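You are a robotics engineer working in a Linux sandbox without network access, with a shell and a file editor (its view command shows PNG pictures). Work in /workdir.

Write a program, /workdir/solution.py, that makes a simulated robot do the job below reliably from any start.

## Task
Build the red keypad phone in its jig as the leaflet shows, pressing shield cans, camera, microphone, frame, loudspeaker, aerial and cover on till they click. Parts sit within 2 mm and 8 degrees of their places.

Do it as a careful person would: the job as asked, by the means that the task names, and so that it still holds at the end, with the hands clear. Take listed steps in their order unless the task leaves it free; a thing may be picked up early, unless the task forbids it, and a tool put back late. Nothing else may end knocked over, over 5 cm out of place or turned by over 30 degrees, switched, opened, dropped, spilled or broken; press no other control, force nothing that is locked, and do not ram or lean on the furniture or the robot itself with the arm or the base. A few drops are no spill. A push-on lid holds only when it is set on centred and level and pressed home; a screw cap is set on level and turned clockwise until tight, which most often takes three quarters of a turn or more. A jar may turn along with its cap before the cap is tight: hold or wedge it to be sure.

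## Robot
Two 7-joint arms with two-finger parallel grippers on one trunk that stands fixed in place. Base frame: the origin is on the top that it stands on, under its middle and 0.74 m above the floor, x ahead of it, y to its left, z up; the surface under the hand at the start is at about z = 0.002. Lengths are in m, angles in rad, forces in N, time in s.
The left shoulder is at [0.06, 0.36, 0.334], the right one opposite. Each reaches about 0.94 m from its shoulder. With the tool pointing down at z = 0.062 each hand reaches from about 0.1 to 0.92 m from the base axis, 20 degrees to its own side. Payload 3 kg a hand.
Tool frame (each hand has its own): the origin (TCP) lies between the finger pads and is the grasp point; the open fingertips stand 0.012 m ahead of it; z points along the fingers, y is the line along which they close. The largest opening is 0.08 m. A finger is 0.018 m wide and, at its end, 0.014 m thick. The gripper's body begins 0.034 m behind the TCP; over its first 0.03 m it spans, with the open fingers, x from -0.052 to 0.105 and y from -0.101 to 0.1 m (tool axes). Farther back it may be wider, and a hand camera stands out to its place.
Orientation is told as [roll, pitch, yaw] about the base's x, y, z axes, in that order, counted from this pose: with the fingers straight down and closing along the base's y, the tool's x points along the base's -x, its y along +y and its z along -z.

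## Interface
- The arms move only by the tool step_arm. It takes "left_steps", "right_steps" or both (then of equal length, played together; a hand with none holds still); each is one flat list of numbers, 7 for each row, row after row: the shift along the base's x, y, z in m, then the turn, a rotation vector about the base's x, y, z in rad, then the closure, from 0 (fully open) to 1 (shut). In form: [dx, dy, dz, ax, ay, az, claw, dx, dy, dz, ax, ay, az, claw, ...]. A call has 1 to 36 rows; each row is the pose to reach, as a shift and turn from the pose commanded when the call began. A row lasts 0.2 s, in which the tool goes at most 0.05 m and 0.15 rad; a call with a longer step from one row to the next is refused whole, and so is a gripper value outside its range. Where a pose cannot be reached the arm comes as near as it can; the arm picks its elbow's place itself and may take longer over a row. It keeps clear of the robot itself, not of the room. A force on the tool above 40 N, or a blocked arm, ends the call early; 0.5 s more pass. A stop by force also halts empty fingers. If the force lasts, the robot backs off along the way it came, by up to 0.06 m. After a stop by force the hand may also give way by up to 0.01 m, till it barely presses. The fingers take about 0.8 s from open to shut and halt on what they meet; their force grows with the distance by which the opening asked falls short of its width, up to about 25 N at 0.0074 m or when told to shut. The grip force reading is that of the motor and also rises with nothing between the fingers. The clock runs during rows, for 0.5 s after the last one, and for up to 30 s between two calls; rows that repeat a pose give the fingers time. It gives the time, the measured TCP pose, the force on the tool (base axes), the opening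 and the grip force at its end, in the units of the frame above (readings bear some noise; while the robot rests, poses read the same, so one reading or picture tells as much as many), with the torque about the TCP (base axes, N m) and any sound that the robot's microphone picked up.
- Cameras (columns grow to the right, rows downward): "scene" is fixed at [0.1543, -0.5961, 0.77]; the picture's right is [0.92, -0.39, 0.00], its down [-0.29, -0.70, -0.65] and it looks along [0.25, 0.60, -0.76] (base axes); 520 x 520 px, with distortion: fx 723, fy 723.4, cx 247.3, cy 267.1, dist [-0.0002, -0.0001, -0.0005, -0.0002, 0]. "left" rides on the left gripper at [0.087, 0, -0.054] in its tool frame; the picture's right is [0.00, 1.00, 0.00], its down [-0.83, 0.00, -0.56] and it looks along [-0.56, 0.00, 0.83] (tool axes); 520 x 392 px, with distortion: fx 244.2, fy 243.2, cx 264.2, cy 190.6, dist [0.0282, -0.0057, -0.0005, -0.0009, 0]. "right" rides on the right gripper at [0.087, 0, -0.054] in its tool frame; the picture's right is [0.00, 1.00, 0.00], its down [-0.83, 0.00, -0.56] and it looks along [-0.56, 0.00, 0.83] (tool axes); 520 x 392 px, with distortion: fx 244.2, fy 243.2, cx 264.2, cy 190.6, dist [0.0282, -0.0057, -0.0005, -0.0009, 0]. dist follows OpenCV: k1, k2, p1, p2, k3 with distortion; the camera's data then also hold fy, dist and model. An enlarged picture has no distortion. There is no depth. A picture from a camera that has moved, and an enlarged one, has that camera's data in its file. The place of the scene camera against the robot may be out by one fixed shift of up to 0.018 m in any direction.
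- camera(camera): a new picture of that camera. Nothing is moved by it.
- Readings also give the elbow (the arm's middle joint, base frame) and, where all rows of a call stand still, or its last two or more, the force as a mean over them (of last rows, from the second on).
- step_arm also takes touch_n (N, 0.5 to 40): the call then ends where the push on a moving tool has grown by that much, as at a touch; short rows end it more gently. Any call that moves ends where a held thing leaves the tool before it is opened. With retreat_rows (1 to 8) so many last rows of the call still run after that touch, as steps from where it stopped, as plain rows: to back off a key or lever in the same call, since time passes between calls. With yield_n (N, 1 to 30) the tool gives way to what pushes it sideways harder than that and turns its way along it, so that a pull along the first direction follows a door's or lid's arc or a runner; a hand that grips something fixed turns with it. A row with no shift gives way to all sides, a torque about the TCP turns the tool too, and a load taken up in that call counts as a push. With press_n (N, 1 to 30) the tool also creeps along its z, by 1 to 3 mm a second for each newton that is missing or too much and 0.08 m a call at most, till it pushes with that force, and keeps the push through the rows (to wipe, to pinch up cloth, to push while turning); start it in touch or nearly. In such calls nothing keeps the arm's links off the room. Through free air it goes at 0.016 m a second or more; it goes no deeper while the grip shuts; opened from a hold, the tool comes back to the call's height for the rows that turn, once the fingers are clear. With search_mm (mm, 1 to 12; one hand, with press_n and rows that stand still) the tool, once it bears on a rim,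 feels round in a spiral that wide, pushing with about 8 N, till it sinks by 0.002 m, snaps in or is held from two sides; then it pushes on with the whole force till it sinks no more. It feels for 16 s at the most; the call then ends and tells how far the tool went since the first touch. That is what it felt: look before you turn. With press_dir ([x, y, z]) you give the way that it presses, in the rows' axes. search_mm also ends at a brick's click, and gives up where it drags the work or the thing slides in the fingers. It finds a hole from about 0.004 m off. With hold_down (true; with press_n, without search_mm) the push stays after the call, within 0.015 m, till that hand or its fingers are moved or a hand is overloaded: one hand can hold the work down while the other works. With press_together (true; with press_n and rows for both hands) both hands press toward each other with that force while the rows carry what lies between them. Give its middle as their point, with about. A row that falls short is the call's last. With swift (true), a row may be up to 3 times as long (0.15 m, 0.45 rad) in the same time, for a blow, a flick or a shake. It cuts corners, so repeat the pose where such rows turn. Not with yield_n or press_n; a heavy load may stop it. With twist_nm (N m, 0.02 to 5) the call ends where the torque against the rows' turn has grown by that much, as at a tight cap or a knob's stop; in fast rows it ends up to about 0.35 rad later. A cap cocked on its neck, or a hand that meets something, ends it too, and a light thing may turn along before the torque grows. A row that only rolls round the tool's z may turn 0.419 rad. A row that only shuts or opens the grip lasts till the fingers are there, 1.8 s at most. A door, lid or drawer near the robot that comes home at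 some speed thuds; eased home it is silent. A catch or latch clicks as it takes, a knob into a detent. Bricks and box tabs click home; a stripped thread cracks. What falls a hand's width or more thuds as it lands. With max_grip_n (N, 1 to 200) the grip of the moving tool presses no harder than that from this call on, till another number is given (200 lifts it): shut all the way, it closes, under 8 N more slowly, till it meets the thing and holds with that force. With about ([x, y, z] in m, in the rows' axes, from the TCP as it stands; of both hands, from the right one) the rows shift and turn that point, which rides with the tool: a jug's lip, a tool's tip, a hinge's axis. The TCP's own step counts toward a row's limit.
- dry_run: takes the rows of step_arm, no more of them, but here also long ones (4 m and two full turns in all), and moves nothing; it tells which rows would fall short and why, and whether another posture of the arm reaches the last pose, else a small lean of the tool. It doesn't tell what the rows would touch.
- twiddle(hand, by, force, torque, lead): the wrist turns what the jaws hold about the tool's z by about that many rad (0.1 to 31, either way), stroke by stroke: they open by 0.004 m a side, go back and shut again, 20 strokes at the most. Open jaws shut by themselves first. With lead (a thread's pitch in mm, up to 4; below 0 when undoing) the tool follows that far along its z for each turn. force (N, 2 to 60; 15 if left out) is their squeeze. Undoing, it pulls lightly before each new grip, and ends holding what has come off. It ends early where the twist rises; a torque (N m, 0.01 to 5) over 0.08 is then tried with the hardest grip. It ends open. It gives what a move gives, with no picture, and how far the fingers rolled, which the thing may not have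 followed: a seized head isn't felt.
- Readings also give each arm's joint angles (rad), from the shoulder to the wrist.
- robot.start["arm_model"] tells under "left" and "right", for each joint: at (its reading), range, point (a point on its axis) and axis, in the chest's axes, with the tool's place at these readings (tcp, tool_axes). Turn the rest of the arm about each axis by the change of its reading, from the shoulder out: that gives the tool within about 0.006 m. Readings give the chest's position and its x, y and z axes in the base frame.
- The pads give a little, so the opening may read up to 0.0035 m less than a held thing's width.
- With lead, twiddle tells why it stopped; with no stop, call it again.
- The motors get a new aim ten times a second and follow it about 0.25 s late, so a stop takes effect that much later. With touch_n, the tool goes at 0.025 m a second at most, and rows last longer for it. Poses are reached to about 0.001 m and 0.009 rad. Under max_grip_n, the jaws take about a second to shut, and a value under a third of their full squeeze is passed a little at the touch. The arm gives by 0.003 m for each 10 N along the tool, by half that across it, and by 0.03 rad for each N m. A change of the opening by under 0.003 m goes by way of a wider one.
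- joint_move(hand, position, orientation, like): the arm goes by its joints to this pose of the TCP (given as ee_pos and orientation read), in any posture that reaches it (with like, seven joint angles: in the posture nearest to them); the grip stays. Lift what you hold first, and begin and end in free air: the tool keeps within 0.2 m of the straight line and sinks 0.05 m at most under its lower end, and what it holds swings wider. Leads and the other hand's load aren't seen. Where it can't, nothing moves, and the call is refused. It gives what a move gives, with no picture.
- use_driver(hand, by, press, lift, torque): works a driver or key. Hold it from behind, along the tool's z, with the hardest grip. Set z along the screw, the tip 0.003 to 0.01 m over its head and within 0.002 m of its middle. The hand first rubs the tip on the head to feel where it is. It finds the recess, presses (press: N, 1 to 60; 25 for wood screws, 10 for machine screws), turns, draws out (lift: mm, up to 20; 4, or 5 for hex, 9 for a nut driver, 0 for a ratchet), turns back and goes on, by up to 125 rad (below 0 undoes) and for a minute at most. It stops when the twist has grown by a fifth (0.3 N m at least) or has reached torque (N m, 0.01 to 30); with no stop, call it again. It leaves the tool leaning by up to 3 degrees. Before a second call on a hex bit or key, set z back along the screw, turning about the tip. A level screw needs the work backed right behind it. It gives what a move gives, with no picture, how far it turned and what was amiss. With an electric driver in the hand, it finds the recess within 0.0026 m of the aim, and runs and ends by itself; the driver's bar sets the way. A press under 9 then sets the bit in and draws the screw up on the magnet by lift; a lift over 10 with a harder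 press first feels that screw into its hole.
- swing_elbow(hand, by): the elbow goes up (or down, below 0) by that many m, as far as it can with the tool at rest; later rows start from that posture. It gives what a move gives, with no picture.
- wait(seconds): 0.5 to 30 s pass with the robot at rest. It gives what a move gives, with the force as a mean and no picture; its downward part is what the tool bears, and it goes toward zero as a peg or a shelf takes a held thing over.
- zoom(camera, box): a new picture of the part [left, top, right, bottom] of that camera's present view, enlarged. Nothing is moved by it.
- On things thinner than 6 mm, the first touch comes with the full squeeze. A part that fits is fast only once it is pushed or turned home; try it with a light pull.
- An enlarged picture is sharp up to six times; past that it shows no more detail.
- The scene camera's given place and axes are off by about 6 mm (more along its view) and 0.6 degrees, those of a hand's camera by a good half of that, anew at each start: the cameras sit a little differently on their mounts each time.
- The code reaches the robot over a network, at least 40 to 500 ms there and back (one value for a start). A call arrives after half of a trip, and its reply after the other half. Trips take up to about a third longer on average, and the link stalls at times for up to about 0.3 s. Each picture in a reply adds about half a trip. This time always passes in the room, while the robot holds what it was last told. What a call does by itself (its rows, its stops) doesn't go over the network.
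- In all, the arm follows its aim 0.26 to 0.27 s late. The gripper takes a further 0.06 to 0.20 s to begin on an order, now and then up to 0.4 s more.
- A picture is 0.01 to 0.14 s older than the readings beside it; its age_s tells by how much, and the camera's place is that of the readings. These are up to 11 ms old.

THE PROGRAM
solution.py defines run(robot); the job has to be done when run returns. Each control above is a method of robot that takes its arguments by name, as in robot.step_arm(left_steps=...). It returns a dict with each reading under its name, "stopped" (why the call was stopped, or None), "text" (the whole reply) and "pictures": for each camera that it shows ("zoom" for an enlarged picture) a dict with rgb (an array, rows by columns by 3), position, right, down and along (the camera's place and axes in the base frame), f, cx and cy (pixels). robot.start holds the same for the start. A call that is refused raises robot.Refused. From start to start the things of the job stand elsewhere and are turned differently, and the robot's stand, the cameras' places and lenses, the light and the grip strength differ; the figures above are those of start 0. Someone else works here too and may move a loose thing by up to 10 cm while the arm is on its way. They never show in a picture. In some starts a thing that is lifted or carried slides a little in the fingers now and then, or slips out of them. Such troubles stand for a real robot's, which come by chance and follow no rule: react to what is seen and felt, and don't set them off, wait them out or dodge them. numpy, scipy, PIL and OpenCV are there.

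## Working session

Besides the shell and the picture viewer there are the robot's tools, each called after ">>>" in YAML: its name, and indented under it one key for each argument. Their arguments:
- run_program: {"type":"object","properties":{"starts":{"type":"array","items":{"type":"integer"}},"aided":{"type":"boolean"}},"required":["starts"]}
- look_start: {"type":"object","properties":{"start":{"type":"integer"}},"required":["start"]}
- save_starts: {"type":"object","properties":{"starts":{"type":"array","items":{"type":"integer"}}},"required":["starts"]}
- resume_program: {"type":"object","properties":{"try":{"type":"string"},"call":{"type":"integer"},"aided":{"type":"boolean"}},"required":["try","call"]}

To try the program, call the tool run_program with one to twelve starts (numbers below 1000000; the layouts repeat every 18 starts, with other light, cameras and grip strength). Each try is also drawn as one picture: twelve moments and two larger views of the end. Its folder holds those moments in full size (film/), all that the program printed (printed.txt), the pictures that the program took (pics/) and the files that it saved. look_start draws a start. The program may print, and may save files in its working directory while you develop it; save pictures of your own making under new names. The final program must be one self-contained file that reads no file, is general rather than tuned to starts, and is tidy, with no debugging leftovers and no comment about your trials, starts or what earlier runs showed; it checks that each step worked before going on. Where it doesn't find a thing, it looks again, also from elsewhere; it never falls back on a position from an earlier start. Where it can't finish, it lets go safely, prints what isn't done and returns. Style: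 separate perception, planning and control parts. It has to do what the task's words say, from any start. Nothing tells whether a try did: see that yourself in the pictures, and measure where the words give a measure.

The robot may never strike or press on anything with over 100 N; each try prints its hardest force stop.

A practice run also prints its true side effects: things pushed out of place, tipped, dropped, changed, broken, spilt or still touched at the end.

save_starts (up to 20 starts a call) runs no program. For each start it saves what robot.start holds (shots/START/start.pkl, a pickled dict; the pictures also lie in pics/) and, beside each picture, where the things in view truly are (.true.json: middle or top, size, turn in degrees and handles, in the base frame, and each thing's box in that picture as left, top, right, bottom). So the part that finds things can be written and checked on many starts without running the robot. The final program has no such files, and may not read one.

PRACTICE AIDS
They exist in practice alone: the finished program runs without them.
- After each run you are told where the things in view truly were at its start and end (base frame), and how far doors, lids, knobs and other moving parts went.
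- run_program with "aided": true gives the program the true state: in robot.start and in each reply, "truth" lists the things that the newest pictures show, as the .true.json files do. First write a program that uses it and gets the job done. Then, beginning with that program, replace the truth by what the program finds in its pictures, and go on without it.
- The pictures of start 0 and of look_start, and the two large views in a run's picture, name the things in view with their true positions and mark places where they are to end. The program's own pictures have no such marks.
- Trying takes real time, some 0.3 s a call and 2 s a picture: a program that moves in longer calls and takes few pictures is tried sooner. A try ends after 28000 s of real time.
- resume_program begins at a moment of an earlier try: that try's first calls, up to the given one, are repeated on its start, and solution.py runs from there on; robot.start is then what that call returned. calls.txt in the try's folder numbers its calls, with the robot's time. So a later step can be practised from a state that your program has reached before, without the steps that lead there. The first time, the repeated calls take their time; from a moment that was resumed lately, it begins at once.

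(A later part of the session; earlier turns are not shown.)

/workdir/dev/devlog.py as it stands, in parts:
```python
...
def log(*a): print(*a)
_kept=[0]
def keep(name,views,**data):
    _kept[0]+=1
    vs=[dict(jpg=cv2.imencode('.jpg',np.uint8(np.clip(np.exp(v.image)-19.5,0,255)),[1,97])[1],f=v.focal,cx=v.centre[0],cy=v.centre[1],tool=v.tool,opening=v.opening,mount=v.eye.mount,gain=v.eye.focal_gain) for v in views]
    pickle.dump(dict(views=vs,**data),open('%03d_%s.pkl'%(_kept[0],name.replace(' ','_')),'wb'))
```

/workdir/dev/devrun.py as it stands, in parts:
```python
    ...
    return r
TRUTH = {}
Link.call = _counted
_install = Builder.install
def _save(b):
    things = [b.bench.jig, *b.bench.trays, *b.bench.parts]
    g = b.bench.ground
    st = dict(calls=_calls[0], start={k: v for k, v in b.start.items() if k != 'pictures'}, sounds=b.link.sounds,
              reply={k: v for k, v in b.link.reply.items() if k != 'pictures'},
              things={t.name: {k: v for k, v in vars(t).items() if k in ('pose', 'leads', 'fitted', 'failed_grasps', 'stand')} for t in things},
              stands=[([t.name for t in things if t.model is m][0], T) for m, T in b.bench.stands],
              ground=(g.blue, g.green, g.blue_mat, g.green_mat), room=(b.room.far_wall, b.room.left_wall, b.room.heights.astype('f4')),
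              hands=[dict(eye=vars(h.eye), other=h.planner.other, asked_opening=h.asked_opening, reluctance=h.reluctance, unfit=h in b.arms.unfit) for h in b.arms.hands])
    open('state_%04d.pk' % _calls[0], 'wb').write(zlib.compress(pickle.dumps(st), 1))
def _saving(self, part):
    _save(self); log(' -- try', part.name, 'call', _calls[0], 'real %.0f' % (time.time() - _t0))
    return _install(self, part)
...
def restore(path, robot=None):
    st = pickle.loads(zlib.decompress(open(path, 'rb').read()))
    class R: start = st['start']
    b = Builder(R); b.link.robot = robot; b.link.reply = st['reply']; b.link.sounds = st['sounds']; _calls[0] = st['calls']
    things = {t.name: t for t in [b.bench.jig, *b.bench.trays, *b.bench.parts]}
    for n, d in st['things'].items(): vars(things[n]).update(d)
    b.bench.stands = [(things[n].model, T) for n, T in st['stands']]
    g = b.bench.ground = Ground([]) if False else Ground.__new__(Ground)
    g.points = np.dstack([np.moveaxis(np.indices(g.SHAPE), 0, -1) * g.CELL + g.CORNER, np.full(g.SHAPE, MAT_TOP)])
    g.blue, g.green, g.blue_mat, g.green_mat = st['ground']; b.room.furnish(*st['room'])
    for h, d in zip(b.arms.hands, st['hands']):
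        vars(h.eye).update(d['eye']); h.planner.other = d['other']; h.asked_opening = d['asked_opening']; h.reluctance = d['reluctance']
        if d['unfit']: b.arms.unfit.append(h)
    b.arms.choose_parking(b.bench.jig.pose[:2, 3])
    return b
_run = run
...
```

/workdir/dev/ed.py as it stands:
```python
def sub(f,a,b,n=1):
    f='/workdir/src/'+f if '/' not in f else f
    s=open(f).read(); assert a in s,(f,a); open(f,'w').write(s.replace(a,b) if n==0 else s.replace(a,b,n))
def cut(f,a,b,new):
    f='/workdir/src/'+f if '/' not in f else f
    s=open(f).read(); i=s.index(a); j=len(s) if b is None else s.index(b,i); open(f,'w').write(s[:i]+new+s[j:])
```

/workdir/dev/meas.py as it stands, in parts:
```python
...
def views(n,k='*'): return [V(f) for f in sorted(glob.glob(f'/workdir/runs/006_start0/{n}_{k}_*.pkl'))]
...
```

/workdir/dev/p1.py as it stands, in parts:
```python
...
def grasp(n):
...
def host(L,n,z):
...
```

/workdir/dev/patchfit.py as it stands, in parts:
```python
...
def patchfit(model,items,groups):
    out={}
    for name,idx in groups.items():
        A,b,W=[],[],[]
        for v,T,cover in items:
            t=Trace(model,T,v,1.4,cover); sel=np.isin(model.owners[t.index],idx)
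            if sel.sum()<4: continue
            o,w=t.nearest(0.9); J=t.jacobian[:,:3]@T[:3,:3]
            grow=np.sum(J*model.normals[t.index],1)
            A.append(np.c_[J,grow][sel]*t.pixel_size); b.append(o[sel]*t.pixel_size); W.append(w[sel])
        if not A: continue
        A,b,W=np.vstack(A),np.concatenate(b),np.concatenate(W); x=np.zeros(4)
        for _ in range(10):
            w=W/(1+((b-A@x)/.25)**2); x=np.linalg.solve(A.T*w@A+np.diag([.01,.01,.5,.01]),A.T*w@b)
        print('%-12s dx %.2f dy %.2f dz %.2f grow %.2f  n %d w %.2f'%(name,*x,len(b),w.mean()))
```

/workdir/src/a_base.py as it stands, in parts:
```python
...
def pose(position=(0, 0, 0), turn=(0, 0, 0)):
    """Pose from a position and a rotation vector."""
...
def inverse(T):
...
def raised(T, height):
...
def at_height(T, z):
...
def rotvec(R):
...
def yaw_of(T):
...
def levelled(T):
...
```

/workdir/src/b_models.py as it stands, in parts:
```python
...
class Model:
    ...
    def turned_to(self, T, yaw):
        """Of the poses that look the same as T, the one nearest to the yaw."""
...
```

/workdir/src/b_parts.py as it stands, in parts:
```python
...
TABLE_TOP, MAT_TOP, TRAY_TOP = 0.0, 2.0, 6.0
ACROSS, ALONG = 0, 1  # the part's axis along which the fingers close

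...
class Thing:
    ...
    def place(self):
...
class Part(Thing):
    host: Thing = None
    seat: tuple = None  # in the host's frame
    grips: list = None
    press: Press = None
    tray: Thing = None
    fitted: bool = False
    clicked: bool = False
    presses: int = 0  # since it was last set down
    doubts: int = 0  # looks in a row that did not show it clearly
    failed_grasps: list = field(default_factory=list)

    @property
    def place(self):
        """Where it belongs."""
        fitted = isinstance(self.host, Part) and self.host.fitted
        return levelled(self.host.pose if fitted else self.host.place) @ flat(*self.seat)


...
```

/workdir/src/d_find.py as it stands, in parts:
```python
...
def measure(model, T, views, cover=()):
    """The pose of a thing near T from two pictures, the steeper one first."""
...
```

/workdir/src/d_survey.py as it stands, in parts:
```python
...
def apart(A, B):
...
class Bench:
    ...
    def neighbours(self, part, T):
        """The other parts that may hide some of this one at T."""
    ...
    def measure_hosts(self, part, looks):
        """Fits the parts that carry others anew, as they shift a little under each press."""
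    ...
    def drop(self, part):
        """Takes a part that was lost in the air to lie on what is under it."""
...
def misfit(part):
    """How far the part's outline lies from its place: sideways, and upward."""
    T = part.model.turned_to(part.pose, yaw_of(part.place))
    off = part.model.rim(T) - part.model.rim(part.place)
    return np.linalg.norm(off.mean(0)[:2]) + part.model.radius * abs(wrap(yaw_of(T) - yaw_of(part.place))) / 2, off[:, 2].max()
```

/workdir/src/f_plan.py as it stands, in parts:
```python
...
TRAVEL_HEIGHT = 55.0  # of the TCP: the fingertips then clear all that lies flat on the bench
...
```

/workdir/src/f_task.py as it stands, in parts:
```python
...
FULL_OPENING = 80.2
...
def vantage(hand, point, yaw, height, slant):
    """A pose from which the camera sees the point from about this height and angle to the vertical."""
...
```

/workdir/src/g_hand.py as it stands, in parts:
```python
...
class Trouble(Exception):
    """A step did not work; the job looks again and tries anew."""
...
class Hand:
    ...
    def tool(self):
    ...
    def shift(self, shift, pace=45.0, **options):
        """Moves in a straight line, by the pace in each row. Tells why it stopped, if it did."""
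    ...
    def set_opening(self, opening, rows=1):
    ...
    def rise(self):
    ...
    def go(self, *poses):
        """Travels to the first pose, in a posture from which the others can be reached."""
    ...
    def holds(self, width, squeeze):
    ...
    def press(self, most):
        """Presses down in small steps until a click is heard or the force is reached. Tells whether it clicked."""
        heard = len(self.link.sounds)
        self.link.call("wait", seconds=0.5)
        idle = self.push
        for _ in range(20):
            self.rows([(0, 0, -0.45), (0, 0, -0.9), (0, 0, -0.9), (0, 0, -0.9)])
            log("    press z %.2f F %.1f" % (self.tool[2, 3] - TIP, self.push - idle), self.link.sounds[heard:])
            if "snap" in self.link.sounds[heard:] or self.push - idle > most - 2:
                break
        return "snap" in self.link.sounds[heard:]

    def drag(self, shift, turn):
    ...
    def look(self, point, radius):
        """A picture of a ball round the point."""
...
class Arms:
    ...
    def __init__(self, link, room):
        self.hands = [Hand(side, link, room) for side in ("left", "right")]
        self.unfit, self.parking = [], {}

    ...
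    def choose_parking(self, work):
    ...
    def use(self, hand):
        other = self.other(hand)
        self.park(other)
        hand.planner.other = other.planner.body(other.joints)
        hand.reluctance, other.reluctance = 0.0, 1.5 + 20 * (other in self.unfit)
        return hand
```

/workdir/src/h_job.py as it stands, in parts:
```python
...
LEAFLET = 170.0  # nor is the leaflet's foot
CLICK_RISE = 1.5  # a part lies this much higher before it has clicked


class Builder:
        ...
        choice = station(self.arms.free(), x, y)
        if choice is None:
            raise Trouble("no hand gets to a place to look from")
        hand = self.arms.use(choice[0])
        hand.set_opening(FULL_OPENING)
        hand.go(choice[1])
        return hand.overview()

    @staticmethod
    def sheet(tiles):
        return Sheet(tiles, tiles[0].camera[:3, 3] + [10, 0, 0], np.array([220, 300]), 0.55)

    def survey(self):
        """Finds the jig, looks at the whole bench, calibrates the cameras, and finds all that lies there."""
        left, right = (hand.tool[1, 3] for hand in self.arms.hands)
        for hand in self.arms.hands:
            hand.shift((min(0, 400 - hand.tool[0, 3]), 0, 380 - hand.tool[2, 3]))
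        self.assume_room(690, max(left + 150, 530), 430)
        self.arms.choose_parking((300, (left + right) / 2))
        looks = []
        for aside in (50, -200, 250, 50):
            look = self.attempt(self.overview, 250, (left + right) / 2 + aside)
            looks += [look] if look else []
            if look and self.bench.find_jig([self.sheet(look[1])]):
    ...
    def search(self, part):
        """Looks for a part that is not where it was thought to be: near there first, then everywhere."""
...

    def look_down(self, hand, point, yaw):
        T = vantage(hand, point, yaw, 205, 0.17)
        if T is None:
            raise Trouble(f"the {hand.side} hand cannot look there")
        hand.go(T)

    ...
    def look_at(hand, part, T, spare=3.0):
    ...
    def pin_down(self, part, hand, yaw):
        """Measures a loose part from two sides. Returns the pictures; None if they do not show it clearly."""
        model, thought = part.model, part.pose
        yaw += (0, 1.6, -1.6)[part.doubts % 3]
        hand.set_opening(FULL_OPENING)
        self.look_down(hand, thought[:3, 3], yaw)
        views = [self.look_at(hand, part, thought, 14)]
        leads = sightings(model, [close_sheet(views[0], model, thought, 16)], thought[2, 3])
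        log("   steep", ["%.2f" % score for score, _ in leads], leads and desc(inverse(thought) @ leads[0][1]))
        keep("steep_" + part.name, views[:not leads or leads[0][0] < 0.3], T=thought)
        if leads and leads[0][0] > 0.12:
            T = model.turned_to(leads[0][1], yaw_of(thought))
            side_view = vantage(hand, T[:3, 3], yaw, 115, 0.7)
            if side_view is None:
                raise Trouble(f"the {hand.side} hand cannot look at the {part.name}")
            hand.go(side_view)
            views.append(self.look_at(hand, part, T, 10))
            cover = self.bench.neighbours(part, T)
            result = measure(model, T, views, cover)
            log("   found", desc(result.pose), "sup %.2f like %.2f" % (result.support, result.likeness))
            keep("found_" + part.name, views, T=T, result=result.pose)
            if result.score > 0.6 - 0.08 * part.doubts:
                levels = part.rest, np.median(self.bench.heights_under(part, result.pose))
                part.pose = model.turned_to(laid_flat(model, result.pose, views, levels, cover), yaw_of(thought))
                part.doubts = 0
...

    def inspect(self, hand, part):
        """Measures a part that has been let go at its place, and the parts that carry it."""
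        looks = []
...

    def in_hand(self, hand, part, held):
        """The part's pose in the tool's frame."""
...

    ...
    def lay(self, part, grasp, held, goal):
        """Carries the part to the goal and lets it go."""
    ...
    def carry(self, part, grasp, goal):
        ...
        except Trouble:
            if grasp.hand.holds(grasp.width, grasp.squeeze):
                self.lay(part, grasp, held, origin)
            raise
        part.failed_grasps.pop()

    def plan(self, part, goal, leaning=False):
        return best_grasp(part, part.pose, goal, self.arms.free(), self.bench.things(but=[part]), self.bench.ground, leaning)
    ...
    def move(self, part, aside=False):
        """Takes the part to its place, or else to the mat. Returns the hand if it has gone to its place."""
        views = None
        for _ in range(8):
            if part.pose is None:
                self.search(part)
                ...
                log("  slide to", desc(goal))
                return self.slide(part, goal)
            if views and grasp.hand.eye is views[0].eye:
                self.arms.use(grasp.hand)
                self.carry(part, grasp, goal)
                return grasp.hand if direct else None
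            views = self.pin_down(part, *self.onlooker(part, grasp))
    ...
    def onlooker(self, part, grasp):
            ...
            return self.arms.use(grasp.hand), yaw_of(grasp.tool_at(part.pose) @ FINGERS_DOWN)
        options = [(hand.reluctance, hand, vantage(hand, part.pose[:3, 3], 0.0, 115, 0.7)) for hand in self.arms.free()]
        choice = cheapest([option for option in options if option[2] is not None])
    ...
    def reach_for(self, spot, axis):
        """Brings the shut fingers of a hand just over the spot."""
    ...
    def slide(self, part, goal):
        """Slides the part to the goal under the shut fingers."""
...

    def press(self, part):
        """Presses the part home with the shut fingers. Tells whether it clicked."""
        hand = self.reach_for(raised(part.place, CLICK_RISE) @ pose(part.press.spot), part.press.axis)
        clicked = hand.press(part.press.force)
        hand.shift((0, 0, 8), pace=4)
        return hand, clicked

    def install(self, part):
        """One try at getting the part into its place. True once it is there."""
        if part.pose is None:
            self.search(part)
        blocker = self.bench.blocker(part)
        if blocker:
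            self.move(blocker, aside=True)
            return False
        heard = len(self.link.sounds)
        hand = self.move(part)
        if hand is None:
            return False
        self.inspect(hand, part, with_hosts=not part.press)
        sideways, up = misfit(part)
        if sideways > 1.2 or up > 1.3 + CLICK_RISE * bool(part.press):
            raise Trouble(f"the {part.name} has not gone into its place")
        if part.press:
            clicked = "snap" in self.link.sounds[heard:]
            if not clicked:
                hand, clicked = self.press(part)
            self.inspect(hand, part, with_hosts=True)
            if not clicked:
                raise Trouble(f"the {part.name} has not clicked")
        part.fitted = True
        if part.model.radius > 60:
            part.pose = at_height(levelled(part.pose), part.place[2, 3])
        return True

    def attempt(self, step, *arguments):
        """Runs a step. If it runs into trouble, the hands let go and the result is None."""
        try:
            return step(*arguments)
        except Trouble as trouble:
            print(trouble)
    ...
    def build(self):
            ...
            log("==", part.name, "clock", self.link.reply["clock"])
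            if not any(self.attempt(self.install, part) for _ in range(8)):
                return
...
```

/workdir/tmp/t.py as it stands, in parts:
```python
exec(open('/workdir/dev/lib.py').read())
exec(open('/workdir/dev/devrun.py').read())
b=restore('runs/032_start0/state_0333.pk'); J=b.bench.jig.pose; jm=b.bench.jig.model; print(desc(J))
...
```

```bash
cd /workdir; cat > tmp/e.py <<'E'
exec(open('/workdir/dev/ed.py').read())
sub('b_parts.py','''    fitted: bool = False
    clicked: bool = False
''','''    placed: bool = False  # let go at its place
    clicked: bool = False
    fitted: bool = False  # seen to be home
''')
cut('h_job.py','    def inspect','    def in_hand','''    def inspect(self, part):
        """Measures a part that has been let go at its place, and the parts that carry it. False if it is not there."""
        hand, looks = self.arms.working, []
        hand.rise()
        hand.set_opening(FULL_OPENING)
        for height, slant in (SIDE_VIEW, STEEP_VIEW):
            if looks or apart(hand.tool, part.place) > 45 or hand.tool[2, 3] > TRAVEL_HEIGHT + 10:
                self.look_from(hand, part.place[:3, 3], hand.yaw, height, slant)
            looks.append([self.look_at(hand, part, part.place, 6)])
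            if part.model.radius < 60:
                looks[-1].append(hand.look(raised(self.bench.jig.pose, 20)[:3, 3], 62))
        keep("set_" + part.name, [*looks[0], *looks[1]], place=part.place, cover=[(p.name, p.pose) for p in self.bench.parts if p.fitted])
        part.pose = part.place
        self.bench.measure_hosts(part, looks)
        result = measure(part.model, part.place, [looks[1][0], looks[0][0]], self.bench.neighbours(part, part.place))
        part.pose = result.pose if result.score > 0.35 else part.place
        log("   RESULT", part.name, (inverse(part.place) @ part.model.turned_to(result.pose, yaw_of(part.place)))[:3, 3], np.degrees(rotvec(inverse(part.place) @ part.model.turned_to(result.pose, yaw_of(part.place)))), "misfit %.2f %.2f" % misfit(part), "sup %.2f like %.2f" % (result.support, result.likeness))
        return result.score > 0.35

''')
cut('h_job.py','    def look_down','    @staticmethod\n    def look_at(','''    @staticmethod
    def look_from(hand, point, yaw, height, slant):
        T = vantage(hand, point, yaw, height, slant)
        if T is None:
            raise Trouble(f"the {hand.side} hand cannot look there")
        hand.go(T)

''')
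sub('h_job.py','self.look_down(hand, thought[:3, 3], yaw)','self.look_from(hand, thought[:3, 3], yaw, *STEEP_VIEW)')
cut('h_job.py','            side_view = vantage','            views.append(self.look_at(hand, part, T, 10))','            self.look_from(hand, T[:3, 3], yaw, *SIDE_VIEW)\n')
sub('h_job.py','0.0, 115, 0.7)','0.0, *SIDE_VIEW)')
sub('h_job.py','''before it has clicked
''','''before it has clicked
STEEP_VIEW, SIDE_VIEW = (205, 0.17), (115, 0.7)  # the camera's height over a thing, and its angle to the vertical
''')
sub('h_job.py','''            if grasp.hand.holds(grasp.width, grasp.squeeze):
                self.lay(part, grasp, held, origin)
            raise
''','''            if grasp.hand.holds(grasp.width, grasp.squeeze):
                self.lay(part, grasp, held, origin)
            else:
                self.bench.drop(part)
            raise
''')
sub('h_job.py','''"""Takes the part to its place, or else to the mat. Returns the hand if it has gone to its place."""''','''"""Takes the part to its place, or else to the mat. Tells whether it has gone to its place."""''')
sub('h_job.py','                return self.slide(part, goal)\n','                self.slide(part, goal)\n                return False\n')
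sub('h_job.py','return grasp.hand if direct else None','return direct')
sub('h_job.py','for _ in range(8):\n            if part.pose is None','for _ in range(10):\n            if part.pose is None')
cut('h_job.py','    def press(self, part)','    def attempt','''    def press(self, part):
        """Presses the part home with the shut fingers, harder each time."""
        hand = self.reach_for(raised(part.place, CLICK_RISE) @ pose(part.press.spot), part.press.axis)
        sounds = hand.press(part.press.force * (1 + part.presses / 2))
        part.presses += 1
        part.clicked = "snap" in sounds
        if "pop" in sounds and part.host.press:
            part.host.clicked, part.host.presses = False, 0
        hand.shift((0, 0, 8), pace=4)

    def bring(self, part):
        """One step toward laying the part into its place."""
        if part.pose is None:
            self.search(part)
        blocker = self.bench.blocker(part)
        if blocker:
            self.move(blocker, aside=True)
        else:
            heard = len(self.link.sounds)
            part.placed, part.presses = self.move(part), 0
            part.clicked = part.placed and "snap" in self.link.sounds[heard:]

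    def install(self, part):
        """One try at getting the part into its place. True once it is there."""
        if not part.placed:
            self.bring(part)
            if not part.placed:
                return False
        if not part.clicked:
            part.placed = self.inspect(part) and lies_in_place(part) and part.presses < 2
            if not part.placed:
                raise Trouble(f"the {part.name} has not gone into its place")
        if part.press:
            for other in (part, part.host):
                if isinstance(other, Part) and other.press and not other.clicked:
                    self.press(other)
                    if not other.clicked:
                        raise Trouble(f"the {other.name} has not clicked")
            self.inspect(part)
        part.fitted = True
        part.pose = at_height(levelled(part.pose), part.place[2, 3])
        return True

''')
sub('h_job.py','for _ in range(8)):','for _ in range(10)):')
sub('h_job.py','CLICK_RISE = 1.5  # a part lies this much higher before it has clicked\n','')
sub('b_parts.py','ACROSS, ALONG','CLICK_RISE = 1.5  # a part lies this much higher before it has clicked\nACROSS, ALONG')
sub('d_survey.py','''off[:, 2].max()
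''','''off[:, 2].max()


def lies_in_place(part):
    """Whether the part is in its pocket, or, if it has yet to click, in the pocket's mouth."""
    sideways, up = misfit(part)
    return sideways < 1.7 and up < CLICK_RISE + 1.4 if part.press else sideways < 1.2 and up < 1.2
''')
sub('g_hand.py','''until a click is heard or the force is reached. Tells whether it clicked."""''','''until a click is heard or the force is reached. Tells what was heard."""''')
sub('g_hand.py','        return "snap" in self.link.sounds[heard:]\n','        return self.link.sounds[heard:]\n')
sub('g_hand.py','self.unfit, self.parking = [], {}','self.unfit, self.parking, self.working = [], {}, None')
sub('g_hand.py','''        hand.reluctance, other.reluctance = 0.0,''','''        self.working = hand
        hand.reluctance, other.reluctance = 0.0,''')
sub('/workdir/dev/devrun.py',"('pose', 'leads', 'fitted', 'failed_grasps', 'stand')","('pose', 'leads', 'fitted', 'failed_grasps', 'placed', 'clicked', 'presses', 'doubts')")
sub('/workdir/dev/devrun.py',"    class R: start = st['start']\n","    class R: start = dict(st['start'], pictures={'scene': {'position': [.1543, -.5961, .77]}})\n")
sub('/workdir/dev/devrun.py',"    b.arms.choose_parking(b.bench.jig.pose[:2, 3])\n","    b.arms.choose_parking(b.bench.jig.pose[:2, 3]); b.arms.working = min(b.arms.hands, key=lambda h: h.reluctance)\n    for p in b.bench.parts: p.clicked = p.clicked or p.fitted\n")
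sub('/workdir/dev/devrun.py',"    _save(self); log(' -- try', part.name,","    _save(self); log(' -- try', part.name, truth_of(part),")
sub('/workdir/dev/devrun.py',"TRUTH = {}\n","""TRUTH = {}
_TN = {'torch': 'torch module', 'SIM card': 'sim card', 'battery': 'phone battery', 'camera': 'phone camera', 'loudspeaker': 'round loudspeaker'}
def truth_of(part):
    t = TRUTH.get(_TN.get(part.name, part.name))
    return t and 'true %s yaw %s tilt %s' % (np.round(np.array(t['centre']) * 1000).astype(int), t['yaw'], t['tilt'])
""")
sub('/workdir/dev/devlog.py',"    _kept[0]+=1\n","    if not views: return\n    _kept[0]+=1\n")
E
python tmp/e.py; dev/build.sh; du -sh runs; df -h /workdir | tail -1
```

```text
1.6G	runs
/dev/vda        252G  3.4G   78G   5% /
```

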